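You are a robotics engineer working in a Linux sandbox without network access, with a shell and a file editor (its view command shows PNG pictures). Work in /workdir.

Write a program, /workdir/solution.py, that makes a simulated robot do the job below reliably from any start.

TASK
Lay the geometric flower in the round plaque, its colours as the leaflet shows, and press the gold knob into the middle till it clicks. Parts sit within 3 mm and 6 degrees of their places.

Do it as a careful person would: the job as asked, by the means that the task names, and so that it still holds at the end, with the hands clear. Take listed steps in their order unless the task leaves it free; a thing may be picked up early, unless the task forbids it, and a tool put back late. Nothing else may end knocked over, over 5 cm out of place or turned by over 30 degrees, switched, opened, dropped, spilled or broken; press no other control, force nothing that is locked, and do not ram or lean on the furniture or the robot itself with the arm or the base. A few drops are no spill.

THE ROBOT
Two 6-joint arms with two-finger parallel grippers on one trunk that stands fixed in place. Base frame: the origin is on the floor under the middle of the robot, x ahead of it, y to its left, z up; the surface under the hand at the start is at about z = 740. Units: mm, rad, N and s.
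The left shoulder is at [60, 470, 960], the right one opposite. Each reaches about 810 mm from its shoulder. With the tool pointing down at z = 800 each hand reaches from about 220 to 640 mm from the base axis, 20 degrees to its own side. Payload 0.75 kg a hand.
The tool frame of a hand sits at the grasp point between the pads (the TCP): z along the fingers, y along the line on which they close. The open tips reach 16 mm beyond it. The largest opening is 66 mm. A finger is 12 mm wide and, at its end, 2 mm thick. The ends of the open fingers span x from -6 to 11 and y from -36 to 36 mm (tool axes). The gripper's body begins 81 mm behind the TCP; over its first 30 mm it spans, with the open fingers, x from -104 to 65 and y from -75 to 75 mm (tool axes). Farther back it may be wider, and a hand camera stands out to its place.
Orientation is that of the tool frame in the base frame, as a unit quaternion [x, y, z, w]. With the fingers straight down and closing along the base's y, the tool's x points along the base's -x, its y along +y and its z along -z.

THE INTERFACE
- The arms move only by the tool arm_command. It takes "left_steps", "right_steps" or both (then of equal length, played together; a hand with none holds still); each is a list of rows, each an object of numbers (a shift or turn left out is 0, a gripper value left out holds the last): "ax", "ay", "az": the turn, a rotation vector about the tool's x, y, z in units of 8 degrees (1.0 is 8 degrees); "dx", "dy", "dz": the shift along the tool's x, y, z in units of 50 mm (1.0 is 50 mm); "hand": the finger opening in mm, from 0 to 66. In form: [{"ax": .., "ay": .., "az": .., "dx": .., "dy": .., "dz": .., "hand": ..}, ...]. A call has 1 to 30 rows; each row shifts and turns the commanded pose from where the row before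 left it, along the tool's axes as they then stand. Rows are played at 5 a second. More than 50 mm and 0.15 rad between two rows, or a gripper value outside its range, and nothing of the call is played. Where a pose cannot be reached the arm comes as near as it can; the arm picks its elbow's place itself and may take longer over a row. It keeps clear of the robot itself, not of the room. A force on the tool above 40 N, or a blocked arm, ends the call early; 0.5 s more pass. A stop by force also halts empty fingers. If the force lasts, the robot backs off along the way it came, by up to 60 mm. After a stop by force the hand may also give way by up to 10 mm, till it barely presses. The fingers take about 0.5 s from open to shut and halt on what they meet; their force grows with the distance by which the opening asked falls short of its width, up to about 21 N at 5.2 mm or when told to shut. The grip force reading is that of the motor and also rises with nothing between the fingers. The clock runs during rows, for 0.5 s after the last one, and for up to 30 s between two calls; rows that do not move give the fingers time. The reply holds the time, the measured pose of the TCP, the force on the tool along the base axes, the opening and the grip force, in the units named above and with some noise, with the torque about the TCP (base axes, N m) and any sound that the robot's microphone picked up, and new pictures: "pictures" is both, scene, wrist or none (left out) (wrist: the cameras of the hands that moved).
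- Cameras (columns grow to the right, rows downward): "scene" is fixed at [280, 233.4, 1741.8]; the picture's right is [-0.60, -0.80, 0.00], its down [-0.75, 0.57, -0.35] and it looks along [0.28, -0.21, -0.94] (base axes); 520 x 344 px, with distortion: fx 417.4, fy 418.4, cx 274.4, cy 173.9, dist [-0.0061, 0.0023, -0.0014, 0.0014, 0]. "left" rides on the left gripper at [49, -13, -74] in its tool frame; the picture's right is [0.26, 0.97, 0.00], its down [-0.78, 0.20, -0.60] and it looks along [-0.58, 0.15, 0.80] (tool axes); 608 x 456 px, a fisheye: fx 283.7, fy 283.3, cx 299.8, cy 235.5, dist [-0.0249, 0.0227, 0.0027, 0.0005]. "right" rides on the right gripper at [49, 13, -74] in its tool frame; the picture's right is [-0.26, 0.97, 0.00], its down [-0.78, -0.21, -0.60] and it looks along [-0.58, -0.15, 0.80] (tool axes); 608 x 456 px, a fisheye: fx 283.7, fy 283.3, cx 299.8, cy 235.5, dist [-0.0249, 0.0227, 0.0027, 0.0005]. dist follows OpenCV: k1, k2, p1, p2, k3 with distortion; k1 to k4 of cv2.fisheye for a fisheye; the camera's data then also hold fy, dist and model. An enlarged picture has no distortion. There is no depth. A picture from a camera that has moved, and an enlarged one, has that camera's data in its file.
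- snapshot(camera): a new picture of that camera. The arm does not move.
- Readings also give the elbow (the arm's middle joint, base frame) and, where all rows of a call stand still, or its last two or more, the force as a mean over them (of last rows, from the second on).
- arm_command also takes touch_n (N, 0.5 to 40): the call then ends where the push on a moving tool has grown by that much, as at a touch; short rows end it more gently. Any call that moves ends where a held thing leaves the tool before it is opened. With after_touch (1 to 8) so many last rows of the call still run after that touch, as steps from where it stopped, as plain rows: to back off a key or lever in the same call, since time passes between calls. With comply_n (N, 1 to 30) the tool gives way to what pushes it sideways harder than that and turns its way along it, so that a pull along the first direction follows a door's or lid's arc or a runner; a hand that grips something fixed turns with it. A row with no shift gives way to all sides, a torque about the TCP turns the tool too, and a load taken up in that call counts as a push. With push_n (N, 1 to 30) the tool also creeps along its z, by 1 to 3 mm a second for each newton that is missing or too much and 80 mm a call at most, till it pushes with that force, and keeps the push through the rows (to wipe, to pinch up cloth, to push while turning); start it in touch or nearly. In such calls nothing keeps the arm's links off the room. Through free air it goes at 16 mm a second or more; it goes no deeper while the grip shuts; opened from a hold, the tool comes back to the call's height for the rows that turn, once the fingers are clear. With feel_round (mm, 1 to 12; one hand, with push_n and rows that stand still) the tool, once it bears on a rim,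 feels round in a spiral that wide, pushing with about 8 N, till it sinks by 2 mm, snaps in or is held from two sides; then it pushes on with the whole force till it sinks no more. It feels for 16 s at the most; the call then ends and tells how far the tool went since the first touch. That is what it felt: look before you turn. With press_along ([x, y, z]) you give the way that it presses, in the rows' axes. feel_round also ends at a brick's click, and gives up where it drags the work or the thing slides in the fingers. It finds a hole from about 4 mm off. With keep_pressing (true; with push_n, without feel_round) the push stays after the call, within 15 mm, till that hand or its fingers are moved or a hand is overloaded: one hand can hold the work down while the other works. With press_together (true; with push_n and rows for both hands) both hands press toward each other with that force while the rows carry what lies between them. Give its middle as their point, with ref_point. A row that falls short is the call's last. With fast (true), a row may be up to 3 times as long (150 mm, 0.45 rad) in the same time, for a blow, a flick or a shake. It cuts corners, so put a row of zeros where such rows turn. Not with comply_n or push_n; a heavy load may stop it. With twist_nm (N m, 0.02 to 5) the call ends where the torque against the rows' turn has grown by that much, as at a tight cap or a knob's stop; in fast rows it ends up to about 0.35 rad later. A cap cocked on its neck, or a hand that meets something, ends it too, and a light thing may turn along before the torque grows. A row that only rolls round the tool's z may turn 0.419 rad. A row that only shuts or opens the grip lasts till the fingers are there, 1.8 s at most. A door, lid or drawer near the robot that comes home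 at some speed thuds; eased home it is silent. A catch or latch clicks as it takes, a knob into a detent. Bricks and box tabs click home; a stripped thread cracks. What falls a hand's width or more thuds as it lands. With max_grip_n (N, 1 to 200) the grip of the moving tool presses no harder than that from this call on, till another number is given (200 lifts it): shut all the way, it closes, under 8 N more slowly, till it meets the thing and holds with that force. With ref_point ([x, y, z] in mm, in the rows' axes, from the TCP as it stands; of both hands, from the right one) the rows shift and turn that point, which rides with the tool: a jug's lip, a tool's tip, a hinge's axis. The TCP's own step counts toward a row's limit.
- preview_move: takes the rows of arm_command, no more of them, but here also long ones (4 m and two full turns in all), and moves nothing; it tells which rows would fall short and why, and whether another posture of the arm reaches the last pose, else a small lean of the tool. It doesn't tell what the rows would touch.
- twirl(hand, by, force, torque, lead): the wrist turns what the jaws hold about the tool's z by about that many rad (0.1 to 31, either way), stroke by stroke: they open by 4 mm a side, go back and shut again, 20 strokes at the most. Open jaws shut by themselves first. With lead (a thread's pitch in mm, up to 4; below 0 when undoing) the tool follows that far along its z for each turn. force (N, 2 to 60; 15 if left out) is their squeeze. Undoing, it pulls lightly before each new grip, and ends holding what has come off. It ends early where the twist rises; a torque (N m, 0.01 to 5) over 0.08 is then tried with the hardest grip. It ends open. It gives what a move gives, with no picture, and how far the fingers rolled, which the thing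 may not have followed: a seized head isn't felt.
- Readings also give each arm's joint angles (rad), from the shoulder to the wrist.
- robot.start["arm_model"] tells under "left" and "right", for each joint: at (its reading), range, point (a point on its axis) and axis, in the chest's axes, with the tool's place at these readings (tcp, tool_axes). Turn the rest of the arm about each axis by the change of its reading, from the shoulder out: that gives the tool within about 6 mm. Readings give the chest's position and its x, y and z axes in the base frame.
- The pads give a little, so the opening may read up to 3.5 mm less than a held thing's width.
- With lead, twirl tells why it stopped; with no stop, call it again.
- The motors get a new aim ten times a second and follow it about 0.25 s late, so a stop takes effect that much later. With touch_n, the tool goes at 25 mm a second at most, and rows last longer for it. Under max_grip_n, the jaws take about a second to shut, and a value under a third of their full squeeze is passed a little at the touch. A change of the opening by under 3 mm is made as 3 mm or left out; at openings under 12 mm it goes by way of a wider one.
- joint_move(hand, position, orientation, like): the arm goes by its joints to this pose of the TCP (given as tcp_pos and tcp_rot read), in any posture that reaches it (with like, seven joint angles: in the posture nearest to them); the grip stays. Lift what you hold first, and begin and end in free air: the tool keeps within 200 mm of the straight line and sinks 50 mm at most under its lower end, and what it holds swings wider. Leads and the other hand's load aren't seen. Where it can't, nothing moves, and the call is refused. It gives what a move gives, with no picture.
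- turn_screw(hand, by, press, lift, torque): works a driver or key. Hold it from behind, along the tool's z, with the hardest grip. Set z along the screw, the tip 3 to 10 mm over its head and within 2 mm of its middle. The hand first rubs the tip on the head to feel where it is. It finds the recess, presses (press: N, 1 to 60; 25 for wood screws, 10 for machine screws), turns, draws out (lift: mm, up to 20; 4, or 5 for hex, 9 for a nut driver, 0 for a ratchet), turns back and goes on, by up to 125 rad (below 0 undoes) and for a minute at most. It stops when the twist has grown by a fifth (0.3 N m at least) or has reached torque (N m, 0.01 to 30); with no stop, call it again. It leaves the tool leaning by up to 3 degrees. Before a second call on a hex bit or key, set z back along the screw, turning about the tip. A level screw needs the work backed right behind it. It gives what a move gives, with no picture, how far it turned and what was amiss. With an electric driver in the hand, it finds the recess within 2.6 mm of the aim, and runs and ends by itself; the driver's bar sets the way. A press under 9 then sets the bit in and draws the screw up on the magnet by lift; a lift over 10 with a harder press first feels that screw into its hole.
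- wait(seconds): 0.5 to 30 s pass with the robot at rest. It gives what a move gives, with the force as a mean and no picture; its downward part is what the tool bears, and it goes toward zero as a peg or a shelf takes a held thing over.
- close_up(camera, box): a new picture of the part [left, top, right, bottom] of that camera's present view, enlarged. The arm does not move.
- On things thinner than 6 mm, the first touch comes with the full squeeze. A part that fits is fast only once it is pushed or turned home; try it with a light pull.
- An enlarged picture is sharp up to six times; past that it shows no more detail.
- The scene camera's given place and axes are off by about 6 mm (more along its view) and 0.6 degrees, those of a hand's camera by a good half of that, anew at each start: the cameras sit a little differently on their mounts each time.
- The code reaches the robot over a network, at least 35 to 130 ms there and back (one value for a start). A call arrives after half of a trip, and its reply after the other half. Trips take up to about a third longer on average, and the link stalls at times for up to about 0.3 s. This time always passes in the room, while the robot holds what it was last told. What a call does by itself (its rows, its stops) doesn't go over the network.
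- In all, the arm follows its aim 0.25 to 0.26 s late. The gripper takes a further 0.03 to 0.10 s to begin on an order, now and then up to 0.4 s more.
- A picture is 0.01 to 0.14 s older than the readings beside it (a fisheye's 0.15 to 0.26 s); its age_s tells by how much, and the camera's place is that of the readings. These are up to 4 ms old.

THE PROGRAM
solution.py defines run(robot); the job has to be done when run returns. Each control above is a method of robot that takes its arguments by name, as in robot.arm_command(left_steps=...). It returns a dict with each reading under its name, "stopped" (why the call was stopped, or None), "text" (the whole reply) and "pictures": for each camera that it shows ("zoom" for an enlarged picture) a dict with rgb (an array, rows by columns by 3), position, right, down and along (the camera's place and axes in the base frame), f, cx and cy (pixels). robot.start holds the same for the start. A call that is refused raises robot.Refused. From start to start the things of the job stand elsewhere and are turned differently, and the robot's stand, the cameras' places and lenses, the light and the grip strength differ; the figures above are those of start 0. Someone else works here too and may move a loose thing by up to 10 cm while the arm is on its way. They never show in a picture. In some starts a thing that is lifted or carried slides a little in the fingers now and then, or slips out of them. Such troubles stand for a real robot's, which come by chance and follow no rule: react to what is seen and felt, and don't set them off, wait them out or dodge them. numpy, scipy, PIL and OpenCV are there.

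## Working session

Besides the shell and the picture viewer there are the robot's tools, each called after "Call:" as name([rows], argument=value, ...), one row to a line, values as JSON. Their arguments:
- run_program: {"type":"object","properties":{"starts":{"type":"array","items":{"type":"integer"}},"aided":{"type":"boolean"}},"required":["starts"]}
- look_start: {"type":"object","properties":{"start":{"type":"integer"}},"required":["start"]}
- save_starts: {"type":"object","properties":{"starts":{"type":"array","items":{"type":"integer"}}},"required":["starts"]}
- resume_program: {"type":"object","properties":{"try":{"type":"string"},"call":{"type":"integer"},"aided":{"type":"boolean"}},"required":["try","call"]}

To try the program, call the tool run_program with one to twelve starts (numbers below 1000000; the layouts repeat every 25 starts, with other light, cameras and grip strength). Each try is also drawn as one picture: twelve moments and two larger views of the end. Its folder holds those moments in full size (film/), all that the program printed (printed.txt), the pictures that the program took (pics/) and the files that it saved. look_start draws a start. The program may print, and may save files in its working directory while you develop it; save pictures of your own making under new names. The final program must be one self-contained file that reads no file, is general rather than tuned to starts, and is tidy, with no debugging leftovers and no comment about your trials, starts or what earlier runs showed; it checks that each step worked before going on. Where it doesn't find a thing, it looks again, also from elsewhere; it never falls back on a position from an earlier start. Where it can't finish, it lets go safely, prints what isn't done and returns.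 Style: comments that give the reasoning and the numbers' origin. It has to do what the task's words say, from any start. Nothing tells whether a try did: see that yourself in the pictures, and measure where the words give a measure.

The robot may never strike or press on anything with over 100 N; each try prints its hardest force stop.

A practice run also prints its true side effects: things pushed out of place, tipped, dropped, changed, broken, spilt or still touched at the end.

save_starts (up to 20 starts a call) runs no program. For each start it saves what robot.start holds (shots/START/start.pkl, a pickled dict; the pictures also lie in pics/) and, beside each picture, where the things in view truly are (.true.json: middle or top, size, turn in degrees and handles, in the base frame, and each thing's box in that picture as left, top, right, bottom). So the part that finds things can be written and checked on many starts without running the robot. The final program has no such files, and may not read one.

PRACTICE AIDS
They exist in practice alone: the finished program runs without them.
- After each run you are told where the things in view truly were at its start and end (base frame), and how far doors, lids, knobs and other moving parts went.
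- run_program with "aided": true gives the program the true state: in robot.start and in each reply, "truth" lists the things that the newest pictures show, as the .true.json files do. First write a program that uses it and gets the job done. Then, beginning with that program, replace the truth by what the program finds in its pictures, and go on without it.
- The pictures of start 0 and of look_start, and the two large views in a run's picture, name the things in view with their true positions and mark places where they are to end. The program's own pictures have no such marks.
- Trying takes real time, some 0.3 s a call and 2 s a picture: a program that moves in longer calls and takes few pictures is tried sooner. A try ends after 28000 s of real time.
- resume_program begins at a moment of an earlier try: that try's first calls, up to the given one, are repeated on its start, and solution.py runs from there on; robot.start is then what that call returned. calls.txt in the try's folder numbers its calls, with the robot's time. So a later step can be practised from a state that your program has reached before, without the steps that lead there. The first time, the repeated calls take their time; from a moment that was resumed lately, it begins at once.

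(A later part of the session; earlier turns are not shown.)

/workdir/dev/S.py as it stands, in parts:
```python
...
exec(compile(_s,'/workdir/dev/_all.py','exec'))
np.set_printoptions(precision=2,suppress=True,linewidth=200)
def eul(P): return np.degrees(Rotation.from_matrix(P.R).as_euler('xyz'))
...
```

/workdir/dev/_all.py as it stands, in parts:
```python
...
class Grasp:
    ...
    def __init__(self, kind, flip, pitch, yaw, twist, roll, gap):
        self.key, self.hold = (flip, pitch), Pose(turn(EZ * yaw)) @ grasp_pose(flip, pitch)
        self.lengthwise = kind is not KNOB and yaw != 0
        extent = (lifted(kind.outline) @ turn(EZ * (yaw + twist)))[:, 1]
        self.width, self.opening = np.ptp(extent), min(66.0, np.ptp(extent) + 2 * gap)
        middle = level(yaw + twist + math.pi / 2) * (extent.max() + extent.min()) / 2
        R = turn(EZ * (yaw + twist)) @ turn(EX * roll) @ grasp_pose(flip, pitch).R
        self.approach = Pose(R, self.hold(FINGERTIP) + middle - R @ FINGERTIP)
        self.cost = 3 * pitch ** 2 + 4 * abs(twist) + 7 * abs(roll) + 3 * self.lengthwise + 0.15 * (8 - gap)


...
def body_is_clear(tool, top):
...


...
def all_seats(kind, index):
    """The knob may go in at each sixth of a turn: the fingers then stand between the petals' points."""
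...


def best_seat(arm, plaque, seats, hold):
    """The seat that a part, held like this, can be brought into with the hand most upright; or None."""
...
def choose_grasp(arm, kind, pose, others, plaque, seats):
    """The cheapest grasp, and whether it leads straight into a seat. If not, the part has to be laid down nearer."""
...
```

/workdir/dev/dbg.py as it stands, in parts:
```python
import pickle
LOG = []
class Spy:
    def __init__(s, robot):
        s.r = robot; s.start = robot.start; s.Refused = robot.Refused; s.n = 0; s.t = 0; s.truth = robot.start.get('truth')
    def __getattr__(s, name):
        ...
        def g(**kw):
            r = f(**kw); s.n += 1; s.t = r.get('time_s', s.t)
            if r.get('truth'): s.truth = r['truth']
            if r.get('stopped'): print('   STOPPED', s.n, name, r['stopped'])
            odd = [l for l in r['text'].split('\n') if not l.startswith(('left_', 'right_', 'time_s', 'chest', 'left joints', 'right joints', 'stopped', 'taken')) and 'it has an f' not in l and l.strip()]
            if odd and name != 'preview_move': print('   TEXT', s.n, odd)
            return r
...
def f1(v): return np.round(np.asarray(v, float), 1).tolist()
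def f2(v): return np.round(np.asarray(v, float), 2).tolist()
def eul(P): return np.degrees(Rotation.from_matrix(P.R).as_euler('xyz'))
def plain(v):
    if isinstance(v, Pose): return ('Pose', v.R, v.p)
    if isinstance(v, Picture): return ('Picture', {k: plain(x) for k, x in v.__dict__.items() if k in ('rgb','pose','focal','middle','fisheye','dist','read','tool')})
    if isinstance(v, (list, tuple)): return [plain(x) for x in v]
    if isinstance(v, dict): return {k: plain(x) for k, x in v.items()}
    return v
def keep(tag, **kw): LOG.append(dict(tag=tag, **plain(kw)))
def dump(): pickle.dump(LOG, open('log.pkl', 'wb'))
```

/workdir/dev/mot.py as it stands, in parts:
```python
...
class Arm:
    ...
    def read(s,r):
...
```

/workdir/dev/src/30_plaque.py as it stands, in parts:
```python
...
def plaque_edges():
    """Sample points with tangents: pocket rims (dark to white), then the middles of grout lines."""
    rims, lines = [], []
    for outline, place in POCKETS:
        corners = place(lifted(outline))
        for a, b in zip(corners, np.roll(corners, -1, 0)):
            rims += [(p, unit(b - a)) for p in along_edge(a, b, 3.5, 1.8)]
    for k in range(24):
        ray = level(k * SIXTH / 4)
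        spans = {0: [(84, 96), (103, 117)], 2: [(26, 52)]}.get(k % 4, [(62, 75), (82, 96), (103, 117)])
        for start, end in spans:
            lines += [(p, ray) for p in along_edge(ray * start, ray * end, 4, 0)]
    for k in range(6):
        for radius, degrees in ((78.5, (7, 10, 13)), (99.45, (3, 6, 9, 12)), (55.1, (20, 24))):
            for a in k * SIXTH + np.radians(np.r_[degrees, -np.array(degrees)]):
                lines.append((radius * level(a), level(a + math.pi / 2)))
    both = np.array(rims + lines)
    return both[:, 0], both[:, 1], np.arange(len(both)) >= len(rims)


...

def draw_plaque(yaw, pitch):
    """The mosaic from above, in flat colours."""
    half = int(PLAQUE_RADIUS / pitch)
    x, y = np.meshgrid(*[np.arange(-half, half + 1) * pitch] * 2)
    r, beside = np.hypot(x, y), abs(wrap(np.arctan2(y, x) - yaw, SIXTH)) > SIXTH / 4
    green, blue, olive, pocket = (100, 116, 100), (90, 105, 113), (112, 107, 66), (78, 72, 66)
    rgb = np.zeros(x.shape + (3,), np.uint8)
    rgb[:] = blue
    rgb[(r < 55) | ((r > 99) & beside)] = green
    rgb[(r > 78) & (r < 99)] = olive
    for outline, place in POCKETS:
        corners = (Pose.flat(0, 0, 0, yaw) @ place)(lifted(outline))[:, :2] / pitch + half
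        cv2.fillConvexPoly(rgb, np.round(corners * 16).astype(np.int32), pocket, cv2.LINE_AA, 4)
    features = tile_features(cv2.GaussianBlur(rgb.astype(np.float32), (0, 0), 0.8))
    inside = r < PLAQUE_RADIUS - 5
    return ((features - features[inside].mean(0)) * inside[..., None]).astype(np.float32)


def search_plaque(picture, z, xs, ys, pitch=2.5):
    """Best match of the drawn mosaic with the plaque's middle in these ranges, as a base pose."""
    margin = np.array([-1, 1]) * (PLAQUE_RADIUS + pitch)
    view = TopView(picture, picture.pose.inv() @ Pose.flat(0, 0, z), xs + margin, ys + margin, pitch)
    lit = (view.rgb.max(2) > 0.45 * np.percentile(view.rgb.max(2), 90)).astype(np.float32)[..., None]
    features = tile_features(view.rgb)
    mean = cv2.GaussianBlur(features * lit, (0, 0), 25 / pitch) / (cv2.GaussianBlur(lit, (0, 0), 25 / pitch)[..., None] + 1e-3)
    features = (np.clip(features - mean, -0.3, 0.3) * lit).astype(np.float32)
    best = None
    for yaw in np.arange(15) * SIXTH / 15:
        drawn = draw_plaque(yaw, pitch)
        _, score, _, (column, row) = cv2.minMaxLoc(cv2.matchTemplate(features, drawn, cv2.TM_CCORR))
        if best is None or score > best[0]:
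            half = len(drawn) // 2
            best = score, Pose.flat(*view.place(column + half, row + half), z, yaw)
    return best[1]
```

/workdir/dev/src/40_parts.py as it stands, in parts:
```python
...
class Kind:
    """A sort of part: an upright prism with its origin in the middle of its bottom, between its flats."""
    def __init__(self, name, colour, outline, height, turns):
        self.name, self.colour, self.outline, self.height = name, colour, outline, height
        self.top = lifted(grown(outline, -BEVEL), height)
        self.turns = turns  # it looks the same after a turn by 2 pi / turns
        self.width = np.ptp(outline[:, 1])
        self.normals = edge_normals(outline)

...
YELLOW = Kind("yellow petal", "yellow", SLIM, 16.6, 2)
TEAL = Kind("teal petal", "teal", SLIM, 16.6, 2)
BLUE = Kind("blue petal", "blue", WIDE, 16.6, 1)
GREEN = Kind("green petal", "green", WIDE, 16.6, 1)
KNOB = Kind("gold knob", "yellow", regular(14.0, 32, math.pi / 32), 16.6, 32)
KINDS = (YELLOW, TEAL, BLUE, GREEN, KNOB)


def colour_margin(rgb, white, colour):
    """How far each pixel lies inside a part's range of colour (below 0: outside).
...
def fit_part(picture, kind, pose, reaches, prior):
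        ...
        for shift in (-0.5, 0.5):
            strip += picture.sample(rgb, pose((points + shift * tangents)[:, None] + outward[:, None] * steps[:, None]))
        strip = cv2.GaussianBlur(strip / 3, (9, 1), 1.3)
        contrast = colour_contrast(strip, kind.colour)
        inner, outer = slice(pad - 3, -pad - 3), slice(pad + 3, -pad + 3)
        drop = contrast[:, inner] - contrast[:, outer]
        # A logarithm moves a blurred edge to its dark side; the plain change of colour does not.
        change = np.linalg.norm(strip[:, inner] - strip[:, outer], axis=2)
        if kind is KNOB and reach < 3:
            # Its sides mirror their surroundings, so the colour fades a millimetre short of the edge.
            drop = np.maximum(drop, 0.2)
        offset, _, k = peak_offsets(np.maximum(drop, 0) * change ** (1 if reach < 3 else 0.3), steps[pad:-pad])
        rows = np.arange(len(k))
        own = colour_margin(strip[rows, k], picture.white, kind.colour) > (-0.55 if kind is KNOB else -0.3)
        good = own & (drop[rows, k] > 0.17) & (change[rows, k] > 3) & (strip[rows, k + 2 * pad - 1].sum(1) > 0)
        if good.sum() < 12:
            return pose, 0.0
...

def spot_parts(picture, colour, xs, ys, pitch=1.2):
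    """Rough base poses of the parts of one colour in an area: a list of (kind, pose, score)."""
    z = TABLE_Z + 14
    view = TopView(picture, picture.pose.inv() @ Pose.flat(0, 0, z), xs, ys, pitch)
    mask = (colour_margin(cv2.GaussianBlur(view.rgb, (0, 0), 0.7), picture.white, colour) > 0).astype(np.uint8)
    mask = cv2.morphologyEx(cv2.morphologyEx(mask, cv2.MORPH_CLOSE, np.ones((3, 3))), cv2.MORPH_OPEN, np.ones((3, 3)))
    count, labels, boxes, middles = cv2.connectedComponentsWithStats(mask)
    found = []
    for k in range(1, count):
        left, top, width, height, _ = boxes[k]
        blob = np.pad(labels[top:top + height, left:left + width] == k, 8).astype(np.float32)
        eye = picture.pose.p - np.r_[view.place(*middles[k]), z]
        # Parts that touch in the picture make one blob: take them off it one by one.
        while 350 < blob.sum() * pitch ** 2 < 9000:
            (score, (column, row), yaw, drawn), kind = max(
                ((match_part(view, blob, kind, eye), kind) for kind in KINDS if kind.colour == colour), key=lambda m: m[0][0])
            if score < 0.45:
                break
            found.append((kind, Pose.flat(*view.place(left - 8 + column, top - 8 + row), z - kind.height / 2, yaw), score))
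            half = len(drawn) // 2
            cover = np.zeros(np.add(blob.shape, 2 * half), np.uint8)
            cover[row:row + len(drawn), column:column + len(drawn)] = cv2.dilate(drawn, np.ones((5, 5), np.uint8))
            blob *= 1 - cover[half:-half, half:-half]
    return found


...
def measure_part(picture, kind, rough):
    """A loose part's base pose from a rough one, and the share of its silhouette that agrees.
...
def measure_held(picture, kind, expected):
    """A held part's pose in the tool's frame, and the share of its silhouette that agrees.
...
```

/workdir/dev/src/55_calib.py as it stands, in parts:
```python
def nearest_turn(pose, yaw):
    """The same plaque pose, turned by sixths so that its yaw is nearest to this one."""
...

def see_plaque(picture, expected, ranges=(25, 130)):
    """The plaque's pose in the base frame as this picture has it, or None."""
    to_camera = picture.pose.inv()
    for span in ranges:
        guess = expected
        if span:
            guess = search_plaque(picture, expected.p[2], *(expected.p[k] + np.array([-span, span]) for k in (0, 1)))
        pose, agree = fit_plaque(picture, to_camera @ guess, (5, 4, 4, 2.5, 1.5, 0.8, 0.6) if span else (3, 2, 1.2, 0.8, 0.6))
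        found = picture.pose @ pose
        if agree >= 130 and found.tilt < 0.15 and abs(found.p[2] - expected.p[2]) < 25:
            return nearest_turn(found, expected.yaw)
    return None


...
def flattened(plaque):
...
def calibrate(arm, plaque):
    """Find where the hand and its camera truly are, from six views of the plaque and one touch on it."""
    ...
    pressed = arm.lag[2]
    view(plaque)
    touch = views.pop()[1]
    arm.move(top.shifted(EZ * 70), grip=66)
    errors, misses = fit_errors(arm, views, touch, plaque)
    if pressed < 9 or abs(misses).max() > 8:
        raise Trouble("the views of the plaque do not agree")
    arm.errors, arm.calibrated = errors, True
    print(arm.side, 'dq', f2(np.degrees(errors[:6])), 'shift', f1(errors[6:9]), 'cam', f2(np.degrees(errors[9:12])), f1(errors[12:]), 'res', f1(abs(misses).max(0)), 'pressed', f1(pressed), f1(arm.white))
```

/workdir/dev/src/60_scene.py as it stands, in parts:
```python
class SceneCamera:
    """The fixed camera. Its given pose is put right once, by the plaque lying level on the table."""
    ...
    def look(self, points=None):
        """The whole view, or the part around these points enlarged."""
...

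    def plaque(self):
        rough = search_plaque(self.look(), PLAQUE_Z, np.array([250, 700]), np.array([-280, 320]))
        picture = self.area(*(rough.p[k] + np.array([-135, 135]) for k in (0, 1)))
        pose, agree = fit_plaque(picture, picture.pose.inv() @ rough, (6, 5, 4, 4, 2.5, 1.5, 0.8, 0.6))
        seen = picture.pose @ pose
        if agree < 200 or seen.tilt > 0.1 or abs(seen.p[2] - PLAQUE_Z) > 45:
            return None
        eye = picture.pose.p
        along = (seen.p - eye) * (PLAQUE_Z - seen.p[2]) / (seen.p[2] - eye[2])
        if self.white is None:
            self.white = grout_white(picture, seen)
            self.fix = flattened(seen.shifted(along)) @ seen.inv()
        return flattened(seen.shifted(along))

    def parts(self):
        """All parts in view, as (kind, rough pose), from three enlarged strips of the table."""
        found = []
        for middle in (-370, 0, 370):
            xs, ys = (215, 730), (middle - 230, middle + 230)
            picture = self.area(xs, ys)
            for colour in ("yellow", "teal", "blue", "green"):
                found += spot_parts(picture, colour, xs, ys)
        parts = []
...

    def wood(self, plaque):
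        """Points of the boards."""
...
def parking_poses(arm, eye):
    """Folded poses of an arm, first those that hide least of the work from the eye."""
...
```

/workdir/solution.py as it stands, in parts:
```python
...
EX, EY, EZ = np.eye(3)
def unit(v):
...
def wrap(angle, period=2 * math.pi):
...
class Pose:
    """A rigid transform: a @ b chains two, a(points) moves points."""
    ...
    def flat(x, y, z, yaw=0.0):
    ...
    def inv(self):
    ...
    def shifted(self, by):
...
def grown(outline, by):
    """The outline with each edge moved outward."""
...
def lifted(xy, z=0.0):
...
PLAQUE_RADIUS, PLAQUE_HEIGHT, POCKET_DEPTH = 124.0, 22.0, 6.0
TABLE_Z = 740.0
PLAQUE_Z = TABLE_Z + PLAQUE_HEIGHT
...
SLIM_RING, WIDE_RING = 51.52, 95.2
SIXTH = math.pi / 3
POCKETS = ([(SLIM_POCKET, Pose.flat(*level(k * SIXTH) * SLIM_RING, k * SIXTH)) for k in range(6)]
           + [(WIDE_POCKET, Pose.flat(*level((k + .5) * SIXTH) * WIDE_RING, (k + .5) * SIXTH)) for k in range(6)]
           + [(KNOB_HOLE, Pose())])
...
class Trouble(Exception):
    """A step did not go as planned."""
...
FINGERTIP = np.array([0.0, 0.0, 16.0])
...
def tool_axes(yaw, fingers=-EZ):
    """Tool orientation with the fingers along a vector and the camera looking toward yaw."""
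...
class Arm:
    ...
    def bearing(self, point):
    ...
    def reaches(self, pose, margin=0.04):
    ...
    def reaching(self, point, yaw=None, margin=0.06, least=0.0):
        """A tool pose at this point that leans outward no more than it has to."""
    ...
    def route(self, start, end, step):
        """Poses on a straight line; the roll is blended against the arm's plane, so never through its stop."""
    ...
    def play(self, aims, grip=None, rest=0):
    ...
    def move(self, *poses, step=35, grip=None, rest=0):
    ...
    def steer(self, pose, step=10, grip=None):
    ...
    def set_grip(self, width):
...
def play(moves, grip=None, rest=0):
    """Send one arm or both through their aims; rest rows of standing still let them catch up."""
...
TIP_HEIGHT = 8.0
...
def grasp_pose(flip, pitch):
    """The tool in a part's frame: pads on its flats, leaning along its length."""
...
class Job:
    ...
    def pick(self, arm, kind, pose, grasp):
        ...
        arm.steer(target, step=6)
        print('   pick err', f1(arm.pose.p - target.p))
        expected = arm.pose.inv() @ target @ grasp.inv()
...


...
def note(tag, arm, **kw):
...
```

```bash
cd /workdir/dev; cat > src/70_job.py <<'E'
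CARRY_Z = PLAQUE_Z + 38
CLOSE_VIEW = [170, 70, 430, 330]
NO_FORCE = np.zeros(3)


def raised(pose, z):
    """A tool pose moved straight up or down so that its fingertips are at this height."""
    return pose.shifted(EZ * (z - pose(FINGERTIP)[2]))


def apart(a, b):
    return np.linalg.norm(a[:2] - b[:2])


def segment_distances(points, a, b):
    s = np.clip((points - a) @ (b - a) / ((b - a) @ (b - a) + 1e-9), 0, 1)
    return np.linalg.norm(points - a - s[:, None] * (b - a), axis=1)


class Table:
    """The arms, the cameras, and what is known of the things on the table."""

    def __init__(self, robot):
        self.robot = robot
        self.arms = self.left, self.right = Arm(robot, "left"), Arm(robot, "right")
        self.scene = SceneCamera(robot)
        self.parked = set()
        self.plaque, self.wood = None, None
        self.loose, self.seated = [], {}

    def lift(self, arm):
        if arm.pose(FINGERTIP)[2] < CARRY_Z - 4:
            arm.steer(raised(arm.pose, CARRY_Z), step=12)

    def park(self, arm, choice=0):
        if arm in self.parked and not choice:
            return
        self.lift(arm)
        home = parking_poses(arm, self.scene.whole.pose.p)[choice]
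        # Never lower than the start on the way: beside the table there may be furniture.
        arm.play(arm.route(arm.aim, home.shifted(EZ * max(0, arm.aim.p[2] - home.p[2])), 45) + [home], rest=2)
        self.parked.add(arm)

    def unpark(self, arm):
        if arm in self.parked:
            self.parked.remove(arm)
            point = np.array([380, 0.6 * arm.shoulder[1], 940])
            arm.move(Pose(tool_axes(arm.bearing(point)), point), step=45, rest=2)

    def use(self, arm):
        """Clear the way for this arm."""
        self.park(self.right if arm is self.left else self.left)
        self.unpark(arm)
        return arm

    def travel(self, arm, pose, grip=None):
        """Over everything on the table to a point above this pose."""
        self.lift(arm)
        arm.steer(raised(pose, max(pose(FINGERTIP)[2], CARRY_Z)), step=35, grip=grip)

    def survey(self):
        for arm in self.arms:
            self.park(arm)
        plaque = self.scene.plaque(self.plaque, self.seated)
        if plaque is None:
            raise Trouble("the plaque is not in sight")
        self.plaque, self.wood = plaque, self.scene.wood(plaque)
        self.loose = [(kind, pose) for kind, pose in self.scene.parts()
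                      if all(apart(pose.p, plaque(POCKETS[k][1].p)) > 12 for k in self.seated)]

    def support(self, point):
        """Height of what a loose part lies on, to within 6 mm."""
        return PLAQUE_Z - 2 if apart(point, self.plaque.p) < PLAQUE_RADIUS else TABLE_Z + 5

    def find(self, picture, kind, rough, reach):
        """The part's pose as a hand's camera sees it, or None."""
        xs, ys = (rough.p[k] + np.array([-reach - 40, reach + 40]) for k in (0, 1))
        spotted = [pose for other, pose, _ in spot_parts(picture, kind.colour, xs, ys, self.support(rough.p))
                   if other is kind and apart(pose.p, rough.p) < reach]
        for start in [rough] + sorted(spotted, key=lambda pose: apart(pose.p, rough.p)):
            pose, share = measure_part(picture, kind, start)
            note('find', kind.name, f1(pose.p), f1(eul(pose)), f2(share))
            if share > (0.6 if kind is KNOB else 0.72):
                return pose
        keep('lost', pic=picture, name=kind.name, rough=rough)
        raise Trouble(f"a {kind.name} is not where it was seen")

    def see_plaque(self, picture):
        plaque = see_plaque(picture, self.plaque, (0, 25), self.seated)
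        if plaque is None:
            keep('noplaque', pic=picture, plaque=self.plaque, seated=list(self.seated))
            raise Trouble("the plaque is not where it was seen")
        self.plaque = flattened(plaque)
        return plaque
E
cat > src/75_slide.py <<'E'
def working_place(table):
    """Where the plaque should lie for the arms to reach all pockets, with a free way there."""
    obstacles = np.vstack([table.wood] + [pose(lifted(kind.outline))[:, :2] for kind, pose in table.loose])

    def cost(goal):
        gap = segment_distances(obstacles, table.plaque.p[:2], goal).min(initial=999) - PLAQUE_RADIUS
        far = max(apart(goal, table.left.shoulder) + SLIM_RING + 20, apart(goal, table.right.shoulder) + WIDE_RING)
        return far + 2 * max(0, 14 - gap)

    return min((np.array([x, y], float) for x in range(362, 400, 6) for y in range(-60, 70, 5)), key=cost)


def tips_at(arm, tips, travel):
    """A pose with the fingertips at a point, from which they can also be moved by travel.

    The hand's narrow camera side faces the other hand.
    """
    far = max((tips, tips + travel), key=lambda p: apart(p, arm.shoulder))
    pose = arm.reaching(far + EZ * 16, np.sign(arm.shoulder[1]) * math.pi / 2, 0.08)
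    return pose.shifted(tips - pose(FINGERTIP))


def draw_in(table, goal):
    """Draw the plaque to a goal with the closed fingertips of each hand in an outer pocket."""
    plaque, arms = table.plaque, table.arms
    travel = np.r_[goal - plaque.p[:2], 0]
    spots = {k: POCKETS[k][1]([8, 0, 0]) for k in range(6, 12) if k not in table.seated}
    pairs = [(a, b) for a in spots for b in spots if (plaque(spots[a]) - plaque(spots[b]))[1] > 150]
    if not pairs:
        raise Trouble("the plaque has no free pockets to be drawn by")
    pair = min(pairs, key=lambda pair: sum(apart(plaque(spots[k]), arm.shoulder) for k, arm in zip(pair, arms)))
    for k, arm in zip(pair, arms):
        table.unpark(arm)
        table.travel(arm, tips_at(arm, plaque(spots[k]) + EZ * 50, travel), grip=66)
    for k, arm in zip(pair, arms):
        arm.steer(tips_at(arm, plaque(spots[k]) + EZ * 25, travel))
        seen = table.see_plaque(arm.look())
        if apart(seen.p, plaque.p) > 20:
            raise Trouble("the plaque has been moved")
        rim = tips_at(arm, seen(spots[k]), travel)
        arm.steer(rim.shifted(EZ * 6), grip=0)
        arm.steer(rim.shifted(-EZ * POCKET_DEPTH), force=-2 * EZ, step=5)
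        if arm.pose.p[2] > rim.p[2] - 3:
            raise Trouble("the fingers missed the plaque's pocket")
    slide(arms, travel + 8 * unit(travel))


def slide(arms, travel):
    """Move both hands by the same way against the plaque's friction, about 15 N.

    One arm alone is too soft across its plane for that; two brace each other. They still trail,
    so each stroke adds what is missing. The load is taken off before the fingers are lifted.
    """
    def middle():
        return sum(arm.pose(FINGERTIP) for arm in arms) / len(arms) * [1, 1, 0]

    start, way, length = middle(), unit(travel), np.linalg.norm(travel)
    for _ in range(int(length / 20) + 5):
        done = (middle() - start) @ way
        note('slide', f1(middle()), [(f1(a.pose(FINGERTIP)[2]), f1(a.lag), f1(a.force)) for a in arms])
        if done > length - 3 or max(np.linalg.norm(arm.lag) for arm in arms) > 55:
            break
        stroke = start + way * min(length, done + 30) - middle()
        play({arm: [arm.aim.shifted(stroke * k / 3) for k in (1, 2, 3)] for arm in arms}, rest=2)
    play({arm: arm.route(arm.aim, arm.read.shifted(-3 * way), 15) for arm in arms}, rest=2)
    play({arm: [arm.aim.shifted(EZ * z) for z in (15, 30, 45, 60)] for arm in arms})
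E
cat > src/80_lay.py <<'E'
def same_turn(kind, pose, yaw):
    """The same part, with its frame turned by its symmetry to lie nearest to this yaw."""
    off = wrap(yaw - pose.yaw)
    return pose @ Pose.flat(0, 0, 0, off if kind is KNOB else off - wrap(off, 2 * math.pi / kind.turns))


def levelled(pose):
    """Tilts under 4 degrees are the fit's noise."""
    return pose if pose.tilt > 0.07 else Pose.flat(*pose.p, pose.yaw)


def pick(table, arm, kind, pose, grasp):
    """Take a part and lift it; returns its pose in the tool's frame, as far as the approach tells."""
    table.travel(arm, pose @ grasp.approach, 66)
    arm.steer((pose @ grasp.approach).shifted(EZ * 22), step=12)
    seen = same_turn(kind, table.find(arm.look(), kind, pose, 15), pose.yaw)
    if abs(wrap(seen.yaw - pose.yaw)) > 0.25:
        raise Trouble(f"a {kind.name} has been turned")
    target = levelled(seen) @ grasp.approach
    arm.steer(target.shifted(EZ * 14), grip=grasp.opening)
    arm.steer(target, step=5)
    note('pick err', f1(arm.pose.p - target.p))
    if np.linalg.norm(arm.pose.p - target.p) > 1.8:
        arm.steer(target, force=NO_FORCE)
        note('pick err', f1(arm.pose.p - target.p))
    if arm.pose.p[2] > target.p[2] + 3.5:
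        raise Trouble(f"a finger came down on something beside a {kind.name}")
    middle = arm.pose.inv()(seen([0, 0, TIP_HEIGHT]))
    arm.set_grip(0)
    note('width', arm.width)
    if not kind.width - 5 < arm.width < (60 if grasp.lengthwise else kind.width + 3):
        raise Trouble(f"the fingers did not close on a {kind.name}")
    table.lift(arm)
    R = grasp.hold.R.T if grasp.lengthwise else grasp_pose(*grasp.key).R.T
    return Pose(R, (middle * [1, grasp.lengthwise, 1]) - R @ EZ * TIP_HEIGHT)


def check_grip(arm, kind):
    if arm.width < kind.width - 5:
        raise Trouble(f"a {kind.name} slipped out of the fingers")


def see_held(arm, kind, expected):
    check_grip(arm, kind)
    picture = arm.look(CLOSE_VIEW)
    held, share = measure_held(picture, kind, expected)
    note('held', f1(held.p), f1((expected.inv() @ held).p), f1(eul(expected.inv() @ held)), f2(share))
    keep('held', pic=picture, name=kind.name, expected=expected, held=held, share=share)
    return held if share > 0.5 else expected


def insert(table, arm, kind, held, seat):
    """Bring a held part to the floor of its pocket. Returns its pose in the hand, and whether it went in."""
    def tool(*stage):
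        return plaque @ seat.pose(*stage) @ held.inv()

    def part():
        return (plaque @ seat.place).inv() @ arm.pose @ held

    def point():
        return part()([seat.nose * seat.length, 0, 0]) - [seat.nose * seat.length, 0, 0]

    plaque = table.plaque
    table.travel(arm, tool(1, 4, -16))
    held, plaque = see_held(arm, kind, held), table.see_plaque(arm.look())
    arm.steer(tool(1, 4, -4))
    plaque = table.see_plaque(arm.look())
    for _ in range(3):
        note('hover', f1(point()), f1(eul(part())))
        if apart(arm.pose.p, tool(1, 4, -4).p) < 1.3:
            break
        arm.steer(tool(1, 4, -4))
    ahead = (plaque @ seat.place).R[:, 0] * seat.nose
    arm.steer(tool(1, 4, 3.5), force=NO_FORCE, step=3)
    note('dip  ', f1(point()), f1(eul(part())), f1(arm.force))
    arm.steer(tool(1, 0, 4), force=3 * ahead - 1.5 * EZ, step=2)
    note('ahead', f1(point()), f1(eul(part())), f1(arm.force))
    arm.steer(*(tool(s, -0.5, POCKET_DEPTH - 2 * s) for s in (0.8, 0.6, 0.4, 0.2, 0)), force=3 * ahead - 3 * EZ)
    note('level', f1(part().p), f1(eul(part())), f1(arm.force))
    return held, part().p[2] < -3.5


def let_go(table, arm, width):
    """Take the load off the arm, so that it doesn't spring aside, open a little, and rise."""
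    arm.steer(arm.pose, force=NO_FORCE)
    arm.set_grip(min(66, width + 10))
    table.lift(arm)


def is_seated(table, arm, kind, seat):
    arm.set_grip(66)
    picture = arm.look()
    place = table.see_plaque(picture) @ seat.place
    pose, share = measure_part(picture, kind.sunk, place)
    off = place.inv() @ pose
    note('seated', f1(off.p), f1(eul(off)), f2(share))
    keep('seated', pic=picture, name=kind.name, place=place, plaque=table.plaque, seated=list(table.seated) + [seat.index])
    return share > 0.5 and np.linalg.norm(off.p[:2]) < 2.5 and off.p[2] < 3 and off.tilt < 0.07


def free_spots(table, arm):
    """Bare places on the table near an arm, nearest to the hand first."""
    spots = [np.array([x, y * np.sign(arm.shoulder[1]), TABLE_Z]) for x in range(280, 420, 25) for y in range(170, 440, 25)]
    spots = [spot for spot in spots
             if apart(spot, table.plaque.p) > PLAQUE_RADIUS + 60 and apart(spot, arm.shoulder) > 330
             and np.linalg.norm(table.wood - spot[:2], axis=1).min(initial=99) > 40
             and all(apart(spot, pose.p) > 75 for _, pose in table.loose)]
    return sorted(spots, key=lambda spot: apart(spot, arm.pose.p))


def put_down(table, arm, kind, held):
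    """Lay the held part where the arm can take it with an upright hand."""
    yaw = (arm.pose @ held).yaw
    for spot in free_spots(table, arm):
        for spin in (0, -0.5, 0.5, -1, 1):
            pose = Pose.flat(*spot, yaw + spin + arm.bearing(spot) - arm.bearing(arm.pose.p))
            tool = pose @ held.inv()
            if arm.reaches(tool, 0.06) and body_is_clear(tool, TABLE_Z + 20):
                table.travel(arm, tool)
                arm.steer(tool.shifted(EZ * 8))
                arm.steer(tool, force=-2 * EZ, step=4)
                check_grip(arm, kind)
                let_go(table, arm, arm.width)
                table.loose.append((kind, pose))
                return
    raise Trouble(f"there is no room to lay a {kind.name} down")


def lay(table, kind, pockets):
    """Bring one loose part of a kind into one of these pockets, or else nearer."""
    arm = table.use(table.right if kind.turns == 1 else table.left)
    parts = [pose for other, pose in table.loose if other is kind]
    if not parts:
        raise Trouble(f"no loose {kind.name} is in sight")
    rough = min(parts, key=lambda pose: apart(pose.p, arm.shoulder))
    table.loose = [(other, pose) for other, pose in table.loose if pose is not rough]
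    table.travel(arm, arm.reaching(rough.p + EZ * 70, None, 0.03), 66)
    pose = levelled(table.find(arm.look(), kind, rough, 40))
    plans = []
    # The far pockets leave least choice of grasp, so they get the near parts, which leave most.
    for rank, index in enumerate(sorted(pockets, key=lambda k: -apart(table.plaque(POCKETS[k][1].p), arm.shoulder))):
        seats = all_seats(kind, index)
        grasp, direct, cost = choose_grasp(arm, kind, pose, table.loose, table.plaque, seats)
        plans.append((cost + 0.5 * rank, grasp, direct, seats))
    cost, grasp, direct, seats = min(plans, key=lambda plan: plan[0])
    if grasp is None:
        raise Trouble(f"a {kind.name} lies out of reach")
    note('PLAN', kind.name, 'pocket', seats[0].index, 'direct', direct, 'lengthwise', grasp.lengthwise, f2(grasp.key), 'cost', f1(cost), 'opening', f1(grasp.opening))
    held = pick(table, arm, kind, pose, grasp)
    if direct:
        seat = best_seat(arm, table.plaque, seats, grasp_pose(*grasp.key))
        for _ in range(3):
            held, sunk = insert(table, arm, kind, held, seat)
            note('INSERT', kind.name, seat.index, 'nose', seat.nose, sunk)
            if sunk:
                if kind is KNOB:
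                    press_test(table, arm, held, seat)
                let_go(table, arm, kind.width)
                if not is_seated(table, arm, kind, seat):
                    raise Trouble(f"a {kind.name} does not lie in its pocket")
                table.seated[seat.index] = kind
                return
    put_down(table, arm, kind, held)
E
cat > x5.py <<'E'
def press_test(table, arm, held, seat):
    for F in (6, 10, 14, 18, 22, 26, 30):
        arm.steer(arm.pose, force=-F * EZ)
        note('press', F, f1(((table.plaque @ seat.place).inv() @ arm.pose @ held).p), f1(arm.force), arm.width)
def run(robot):
    robot = Spy(robot); table = Table(robot)
    try:
        table.survey()
        for arm in table.arms:
            for _ in range(3):
                try: calibrate(table.use(arm), table.plaque); break
                except Trouble as t: print('TROUBLE', t); table.survey()
        table.survey(); goal = working_place(table); print('plaque', f1(table.plaque.p), 'goal', goal, len(table.loose))
        draw_in(table, goal); table.survey()
        table.plaque = nearest_turn(table.plaque, -math.pi / 2)
        print('plaque', f1(table.plaque.p), f1(math.degrees(table.plaque.yaw)), robot.t)
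        troubles = 0
        for kind, idx in ((YELLOW,[0,2,4]),(TEAL,[1,3,5]),(BLUE,[6,8,10]),(GREEN,[7,9,11]),(KNOB,[12])):
            while (todo := [k for k in idx if k not in table.seated]) and troubles < 6:
                try: lay(table, kind, todo)
                except Trouble as t:
                    print('TROUBLE', robot.n, t); note('TROUBLE', t); troubles += 1
                    for arm in table.arms:
                        if arm not in table.parked: arm.set_grip(66)
                    table.survey()
        table.survey(); print('seated', len(table.seated), 'loose', len(table.loose), robot.t)
    finally: dump()
E
python3 - <<'E'
s=open('dbg.py').read()
s=s.replace("LOG = []\n","LOG = []; NOTES = []; SPY = []\ndef note(*a): NOTES.append(f'{SPY[0].n if SPY else 0} ' + ' '.join(map(str, a)))\n")
s=s.replace("s.r = robot; s.start","SPY[:] = [s]; s.r = robot; s.start")
s=s.replace("print('   TEXT', s.n, odd)","note('TEXT', odd)")
s=s.replace("print('   STOPPED', s.n, name, r['stopped'])","print('   STOPPED', s.n, r['stopped'][:90]); note('STOPPED', r['stopped'])")
s=s.replace("def dump(): pickle.dump(LOG, open('log.pkl', 'wb'))","def dump(): pickle.dump(LOG, open('log.pkl', 'wb')); open('notes.txt', 'w').write('\\n'.join(NOTES) + '\\n')")
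s=s.replace("'read','tool')","'read','tool','white')")
s=s.replace("LOG.append(dict(tag=tag, **plain(kw)))","LOG.append(dict(tag=tag, n=SPY[0].n if SPY else 0, **plain(kw)))")
open('dbg.py','w').write(s)
s=open('src/55_calib.py').read()
s=s.replace("    print(arm.side, 'dq'","    note(arm.side, 'dq'")
s=s.replace("def see_plaque(picture, expected, ranges=(25, 130)):","def see_plaque(picture, expected, ranges, filled=()):")
s=s.replace("guess = search_plaque(picture, expected.p[2], *(expected.p[k] + np.array([-span, span]) for k in (0, 1)))","guess = search_plaque(picture, expected.p[2], *(expected.p[k] + np.array([-span, span]) for k in (0, 1)), expected.yaw, filled)")
s=s.replace("        found = picture.pose @ pose\n","        found = picture.pose @ pose\n        note('plaque', span, agree, f1(found.p - expected.p), f1(eul(expected.inv() @ found)))\n")
open('src/55_calib.py','w').write(s)
s=open('src/30_plaque.py').read()
s=s.replace("def draw_plaque(yaw, pitch):\n    \"\"\"The mosaic from above, in flat colours.\"\"\"","def mosaic(yaw, pitch, filled):\n    \"\"\"The mosaic from above, in flat colours; filled pockets and their surroundings are left out.\"\"\"")
s=s.replace('''    for outline, place in POCKETS:
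        corners = (Pose.flat(0, 0, 0, yaw) @ place)(lifted(outline))[:, :2] / pitch + half
        cv2.fillConvexPoly(rgb, np.round(corners * 16).astype(np.int32), pocket, cv2.LINE_AA, 4)
''','''    inside = (r < PLAQUE_RADIUS - 5).astype(np.uint8)
    for k, (outline, place) in enumerate(POCKETS):
        image, colour, margin = (inside, 0, 3) if k in filled else (rgb, pocket, 0)
        corners = (Pose.flat(0, 0, 0, yaw) @ place)(lifted(grown(outline, margin)))[:, :2] / pitch + half
        cv2.fillConvexPoly(image, np.round(corners * 16).astype(np.int32), colour, cv2.LINE_AA, 4)
''')
s=s.replace('''    inside = r < PLAQUE_RADIUS - 5
    return ((features - features[inside].mean(0))''','''    return ((features - features[inside > 0].mean(0))''')
s=s.replace("def search_plaque(picture, z, xs, ys, pitch=2.5):","def search_plaque(picture, z, xs, ys, about=0.0, filled=(), pitch=2.5):")
s=s.replace("    for yaw in np.arange(15) * SIXTH / 15:\n        drawn = draw_plaque(yaw, pitch)","    for yaw in about + np.arange(-7, 8) * SIXTH / 15:\n        drawn = mosaic(yaw, pitch, filled)")
open('src/30_plaque.py','w').write(s)
s=open('src/60_scene.py').read()
s=s.replace('''    def plaque(self):
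        rough = search_plaque(self.look(), PLAQUE_Z, np.array([250, 700]), np.array([-280, 320]))''','''    def plaque(self, last, filled):
        yaw = last.yaw if last else 0.0
        rough = search_plaque(self.look(), PLAQUE_Z, np.array([250, 700]), np.array([-280, 320]), yaw, filled)''')
s=s.replace("        if agree < 200 or seen.tilt","        note('scene plaque', agree, f1(seen.p), f1(eul(seen))); keep('scene', pic=picture, filled=list(filled), seen=seen)\n        if agree < 130 or seen.tilt")
s=s.replace("found += spot_parts(picture, colour, xs, ys)","found += spot_parts(picture, colour, xs, ys, TABLE_Z + 5)")
open('src/60_scene.py','w').write(s)
s=open('src/40_parts.py').read()
s=s.replace("def spot_parts(picture, colour, xs, ys, pitch=1.2):","def spot_parts(picture, colour, xs, ys, support, pitch=1.2):")
s=s.replace("    z = TABLE_Z + 14\n    view = TopView","    z = support + 9\n    view = TopView")
s=s.replace("KINDS = (YELLOW, TEAL, BLUE, GREEN, KNOB)\n","KINDS = (YELLOW, TEAL, BLUE, GREEN, KNOB)\nfor _kind in KINDS:\n    _kind.sunk = Kind(_kind.name, _kind.colour, _kind.outline, _kind.height - POCKET_DEPTH, _kind.turns)\n")
s=s.replace("kind is KNOB","kind.round")
s=s.replace("        self.width = np.ptp","        self.round = turns > 2\n        self.width = np.ptp")
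open('src/40_parts.py','w').write(s)
s=open('S.py').read()
s=s.replace("np.set_printoptions","def note(*a): pass\ndef keep(*a,**k): pass\ndef f1(v): return np.round(np.asarray(v, float), 1).tolist()\ndef f2(v): return np.round(np.asarray(v, float), 2).tolist()\nnp.set_printoptions")
open('S.py','w').write(s)
E
python3 build.py 85 dbg.py x5.py; python3 -m pyflakes ../solution.py 2>&1 | head
```

```text
python3.13: No module named pyflakes
```

Call:
run_program(starts=[13], aided=true)

```text
start 13: the program ran to its end; ended at 735 s after 505 calls; force stops 0; side effects: none; picture: runs/016_start13/film.png
truly, at the start (base frame, mm): round plaque middle [516.0, -12.0, 751.0], turned -94.0 degrees; yellow petal middle [399.0, 354.0, 748.0], turned -169.0 degrees; teal petal middle [478.0, 255.0, 754.0], turned -5.0 degrees; yellow petal middle [572.0, 171.0, 754.0], turned 146.0 degrees; teal petal middle [478.0, 191.0, 754.0], turned 3.0 degrees; yellow petal middle [633.0, 290.0, 754.0], turned -95.0 degrees; teal petal middle [564.0, 255.0, 754.0], turned 4.0 degrees; blue petal middle [503.0, -201.0, 754.0], turned 7.0 degrees; green petal middle [503.0, -265.0, 754.0], turned 175.0 degrees; blue petal middle [479.0, -330.0, 754.0], turned 84.0 degrees; green petal middle [664.0, -346.0, 754.0], turned 123.0 degrees; blue petal middle [580.0, -300.0, 754.0], turned 94.0 degrees; green petal middle [623.0, -219.0, 754.0], turned 71.0 degrees; gold knob middle [651.0, 169.0, 756.0], turned 65.0 degrees; wide petal board middle [548.0, -265.0, 743.0], turned -90.0 degrees; slim petal board middle [548.0, 255.0, 743.0], turned -90.0 degrees
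truly, at the end (base frame, mm): round plaque middle [367.0, -21.0, 751.0], turned -94.0 degrees; yellow petal middle [363.0, -74.0, 766.0], turned 84.0 degrees; teal petal middle [416.0, -56.0, 769.0], turned 124.0 degrees; yellow petal middle [414.0, 2.0, 765.0], turned -154.0 degrees; teal petal middle [318.0, -43.0, 770.0], turned 30.0 degrees; yellow petal middle [323.0, 8.0, 765.0], turned 146.0 degrees; teal petal middle [371.0, 31.0, 765.0], turned -94.0 degrees; blue petal middle [280.0, -15.0, 765.0], turned 176.0 degrees; green petal middle [329.0, 58.0, 765.0], turned 116.0 degrees; blue petal middle [416.0, 51.0, 765.0], turned 56.0 degrees; green petal middle [454.0, -28.0, 765.0], turned -6.0 degrees; blue petal middle [404.0, -100.0, 765.0], turned -64.0 degrees; green petal middle [318.0, -93.0, 764.0], turned -124.0 degrees; gold knob middle [354.0, -41.0, 780.0], turned -68.0 degrees; wide petal board middle [548.0, -265.0, 743.0], turned -90.0 degrees
plaque [511.8, -9.4, 762.0] goal [362. -15.] 13
plaque [363.3, -15.1, 762.0] -94.0 127.5
TROUBLE 298 a blue petal does not lie in its pocket
   STOPPED 454 stopped in row 5 (left hand): the held thing left the tool; the commanded pose is now the 
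TROUBLE 454 stopped in row 5 (left hand): the held thing left the tool; the commanded pose is now the measured one
TROUBLE 464 no loose gold knob is in sight
TROUBLE 473 no loose gold knob is in sight
TROUBLE 482 no loose gold knob is in sight
TROUBLE 491 no loose gold knob is in sight
seated 12 loose 0 732.5
```

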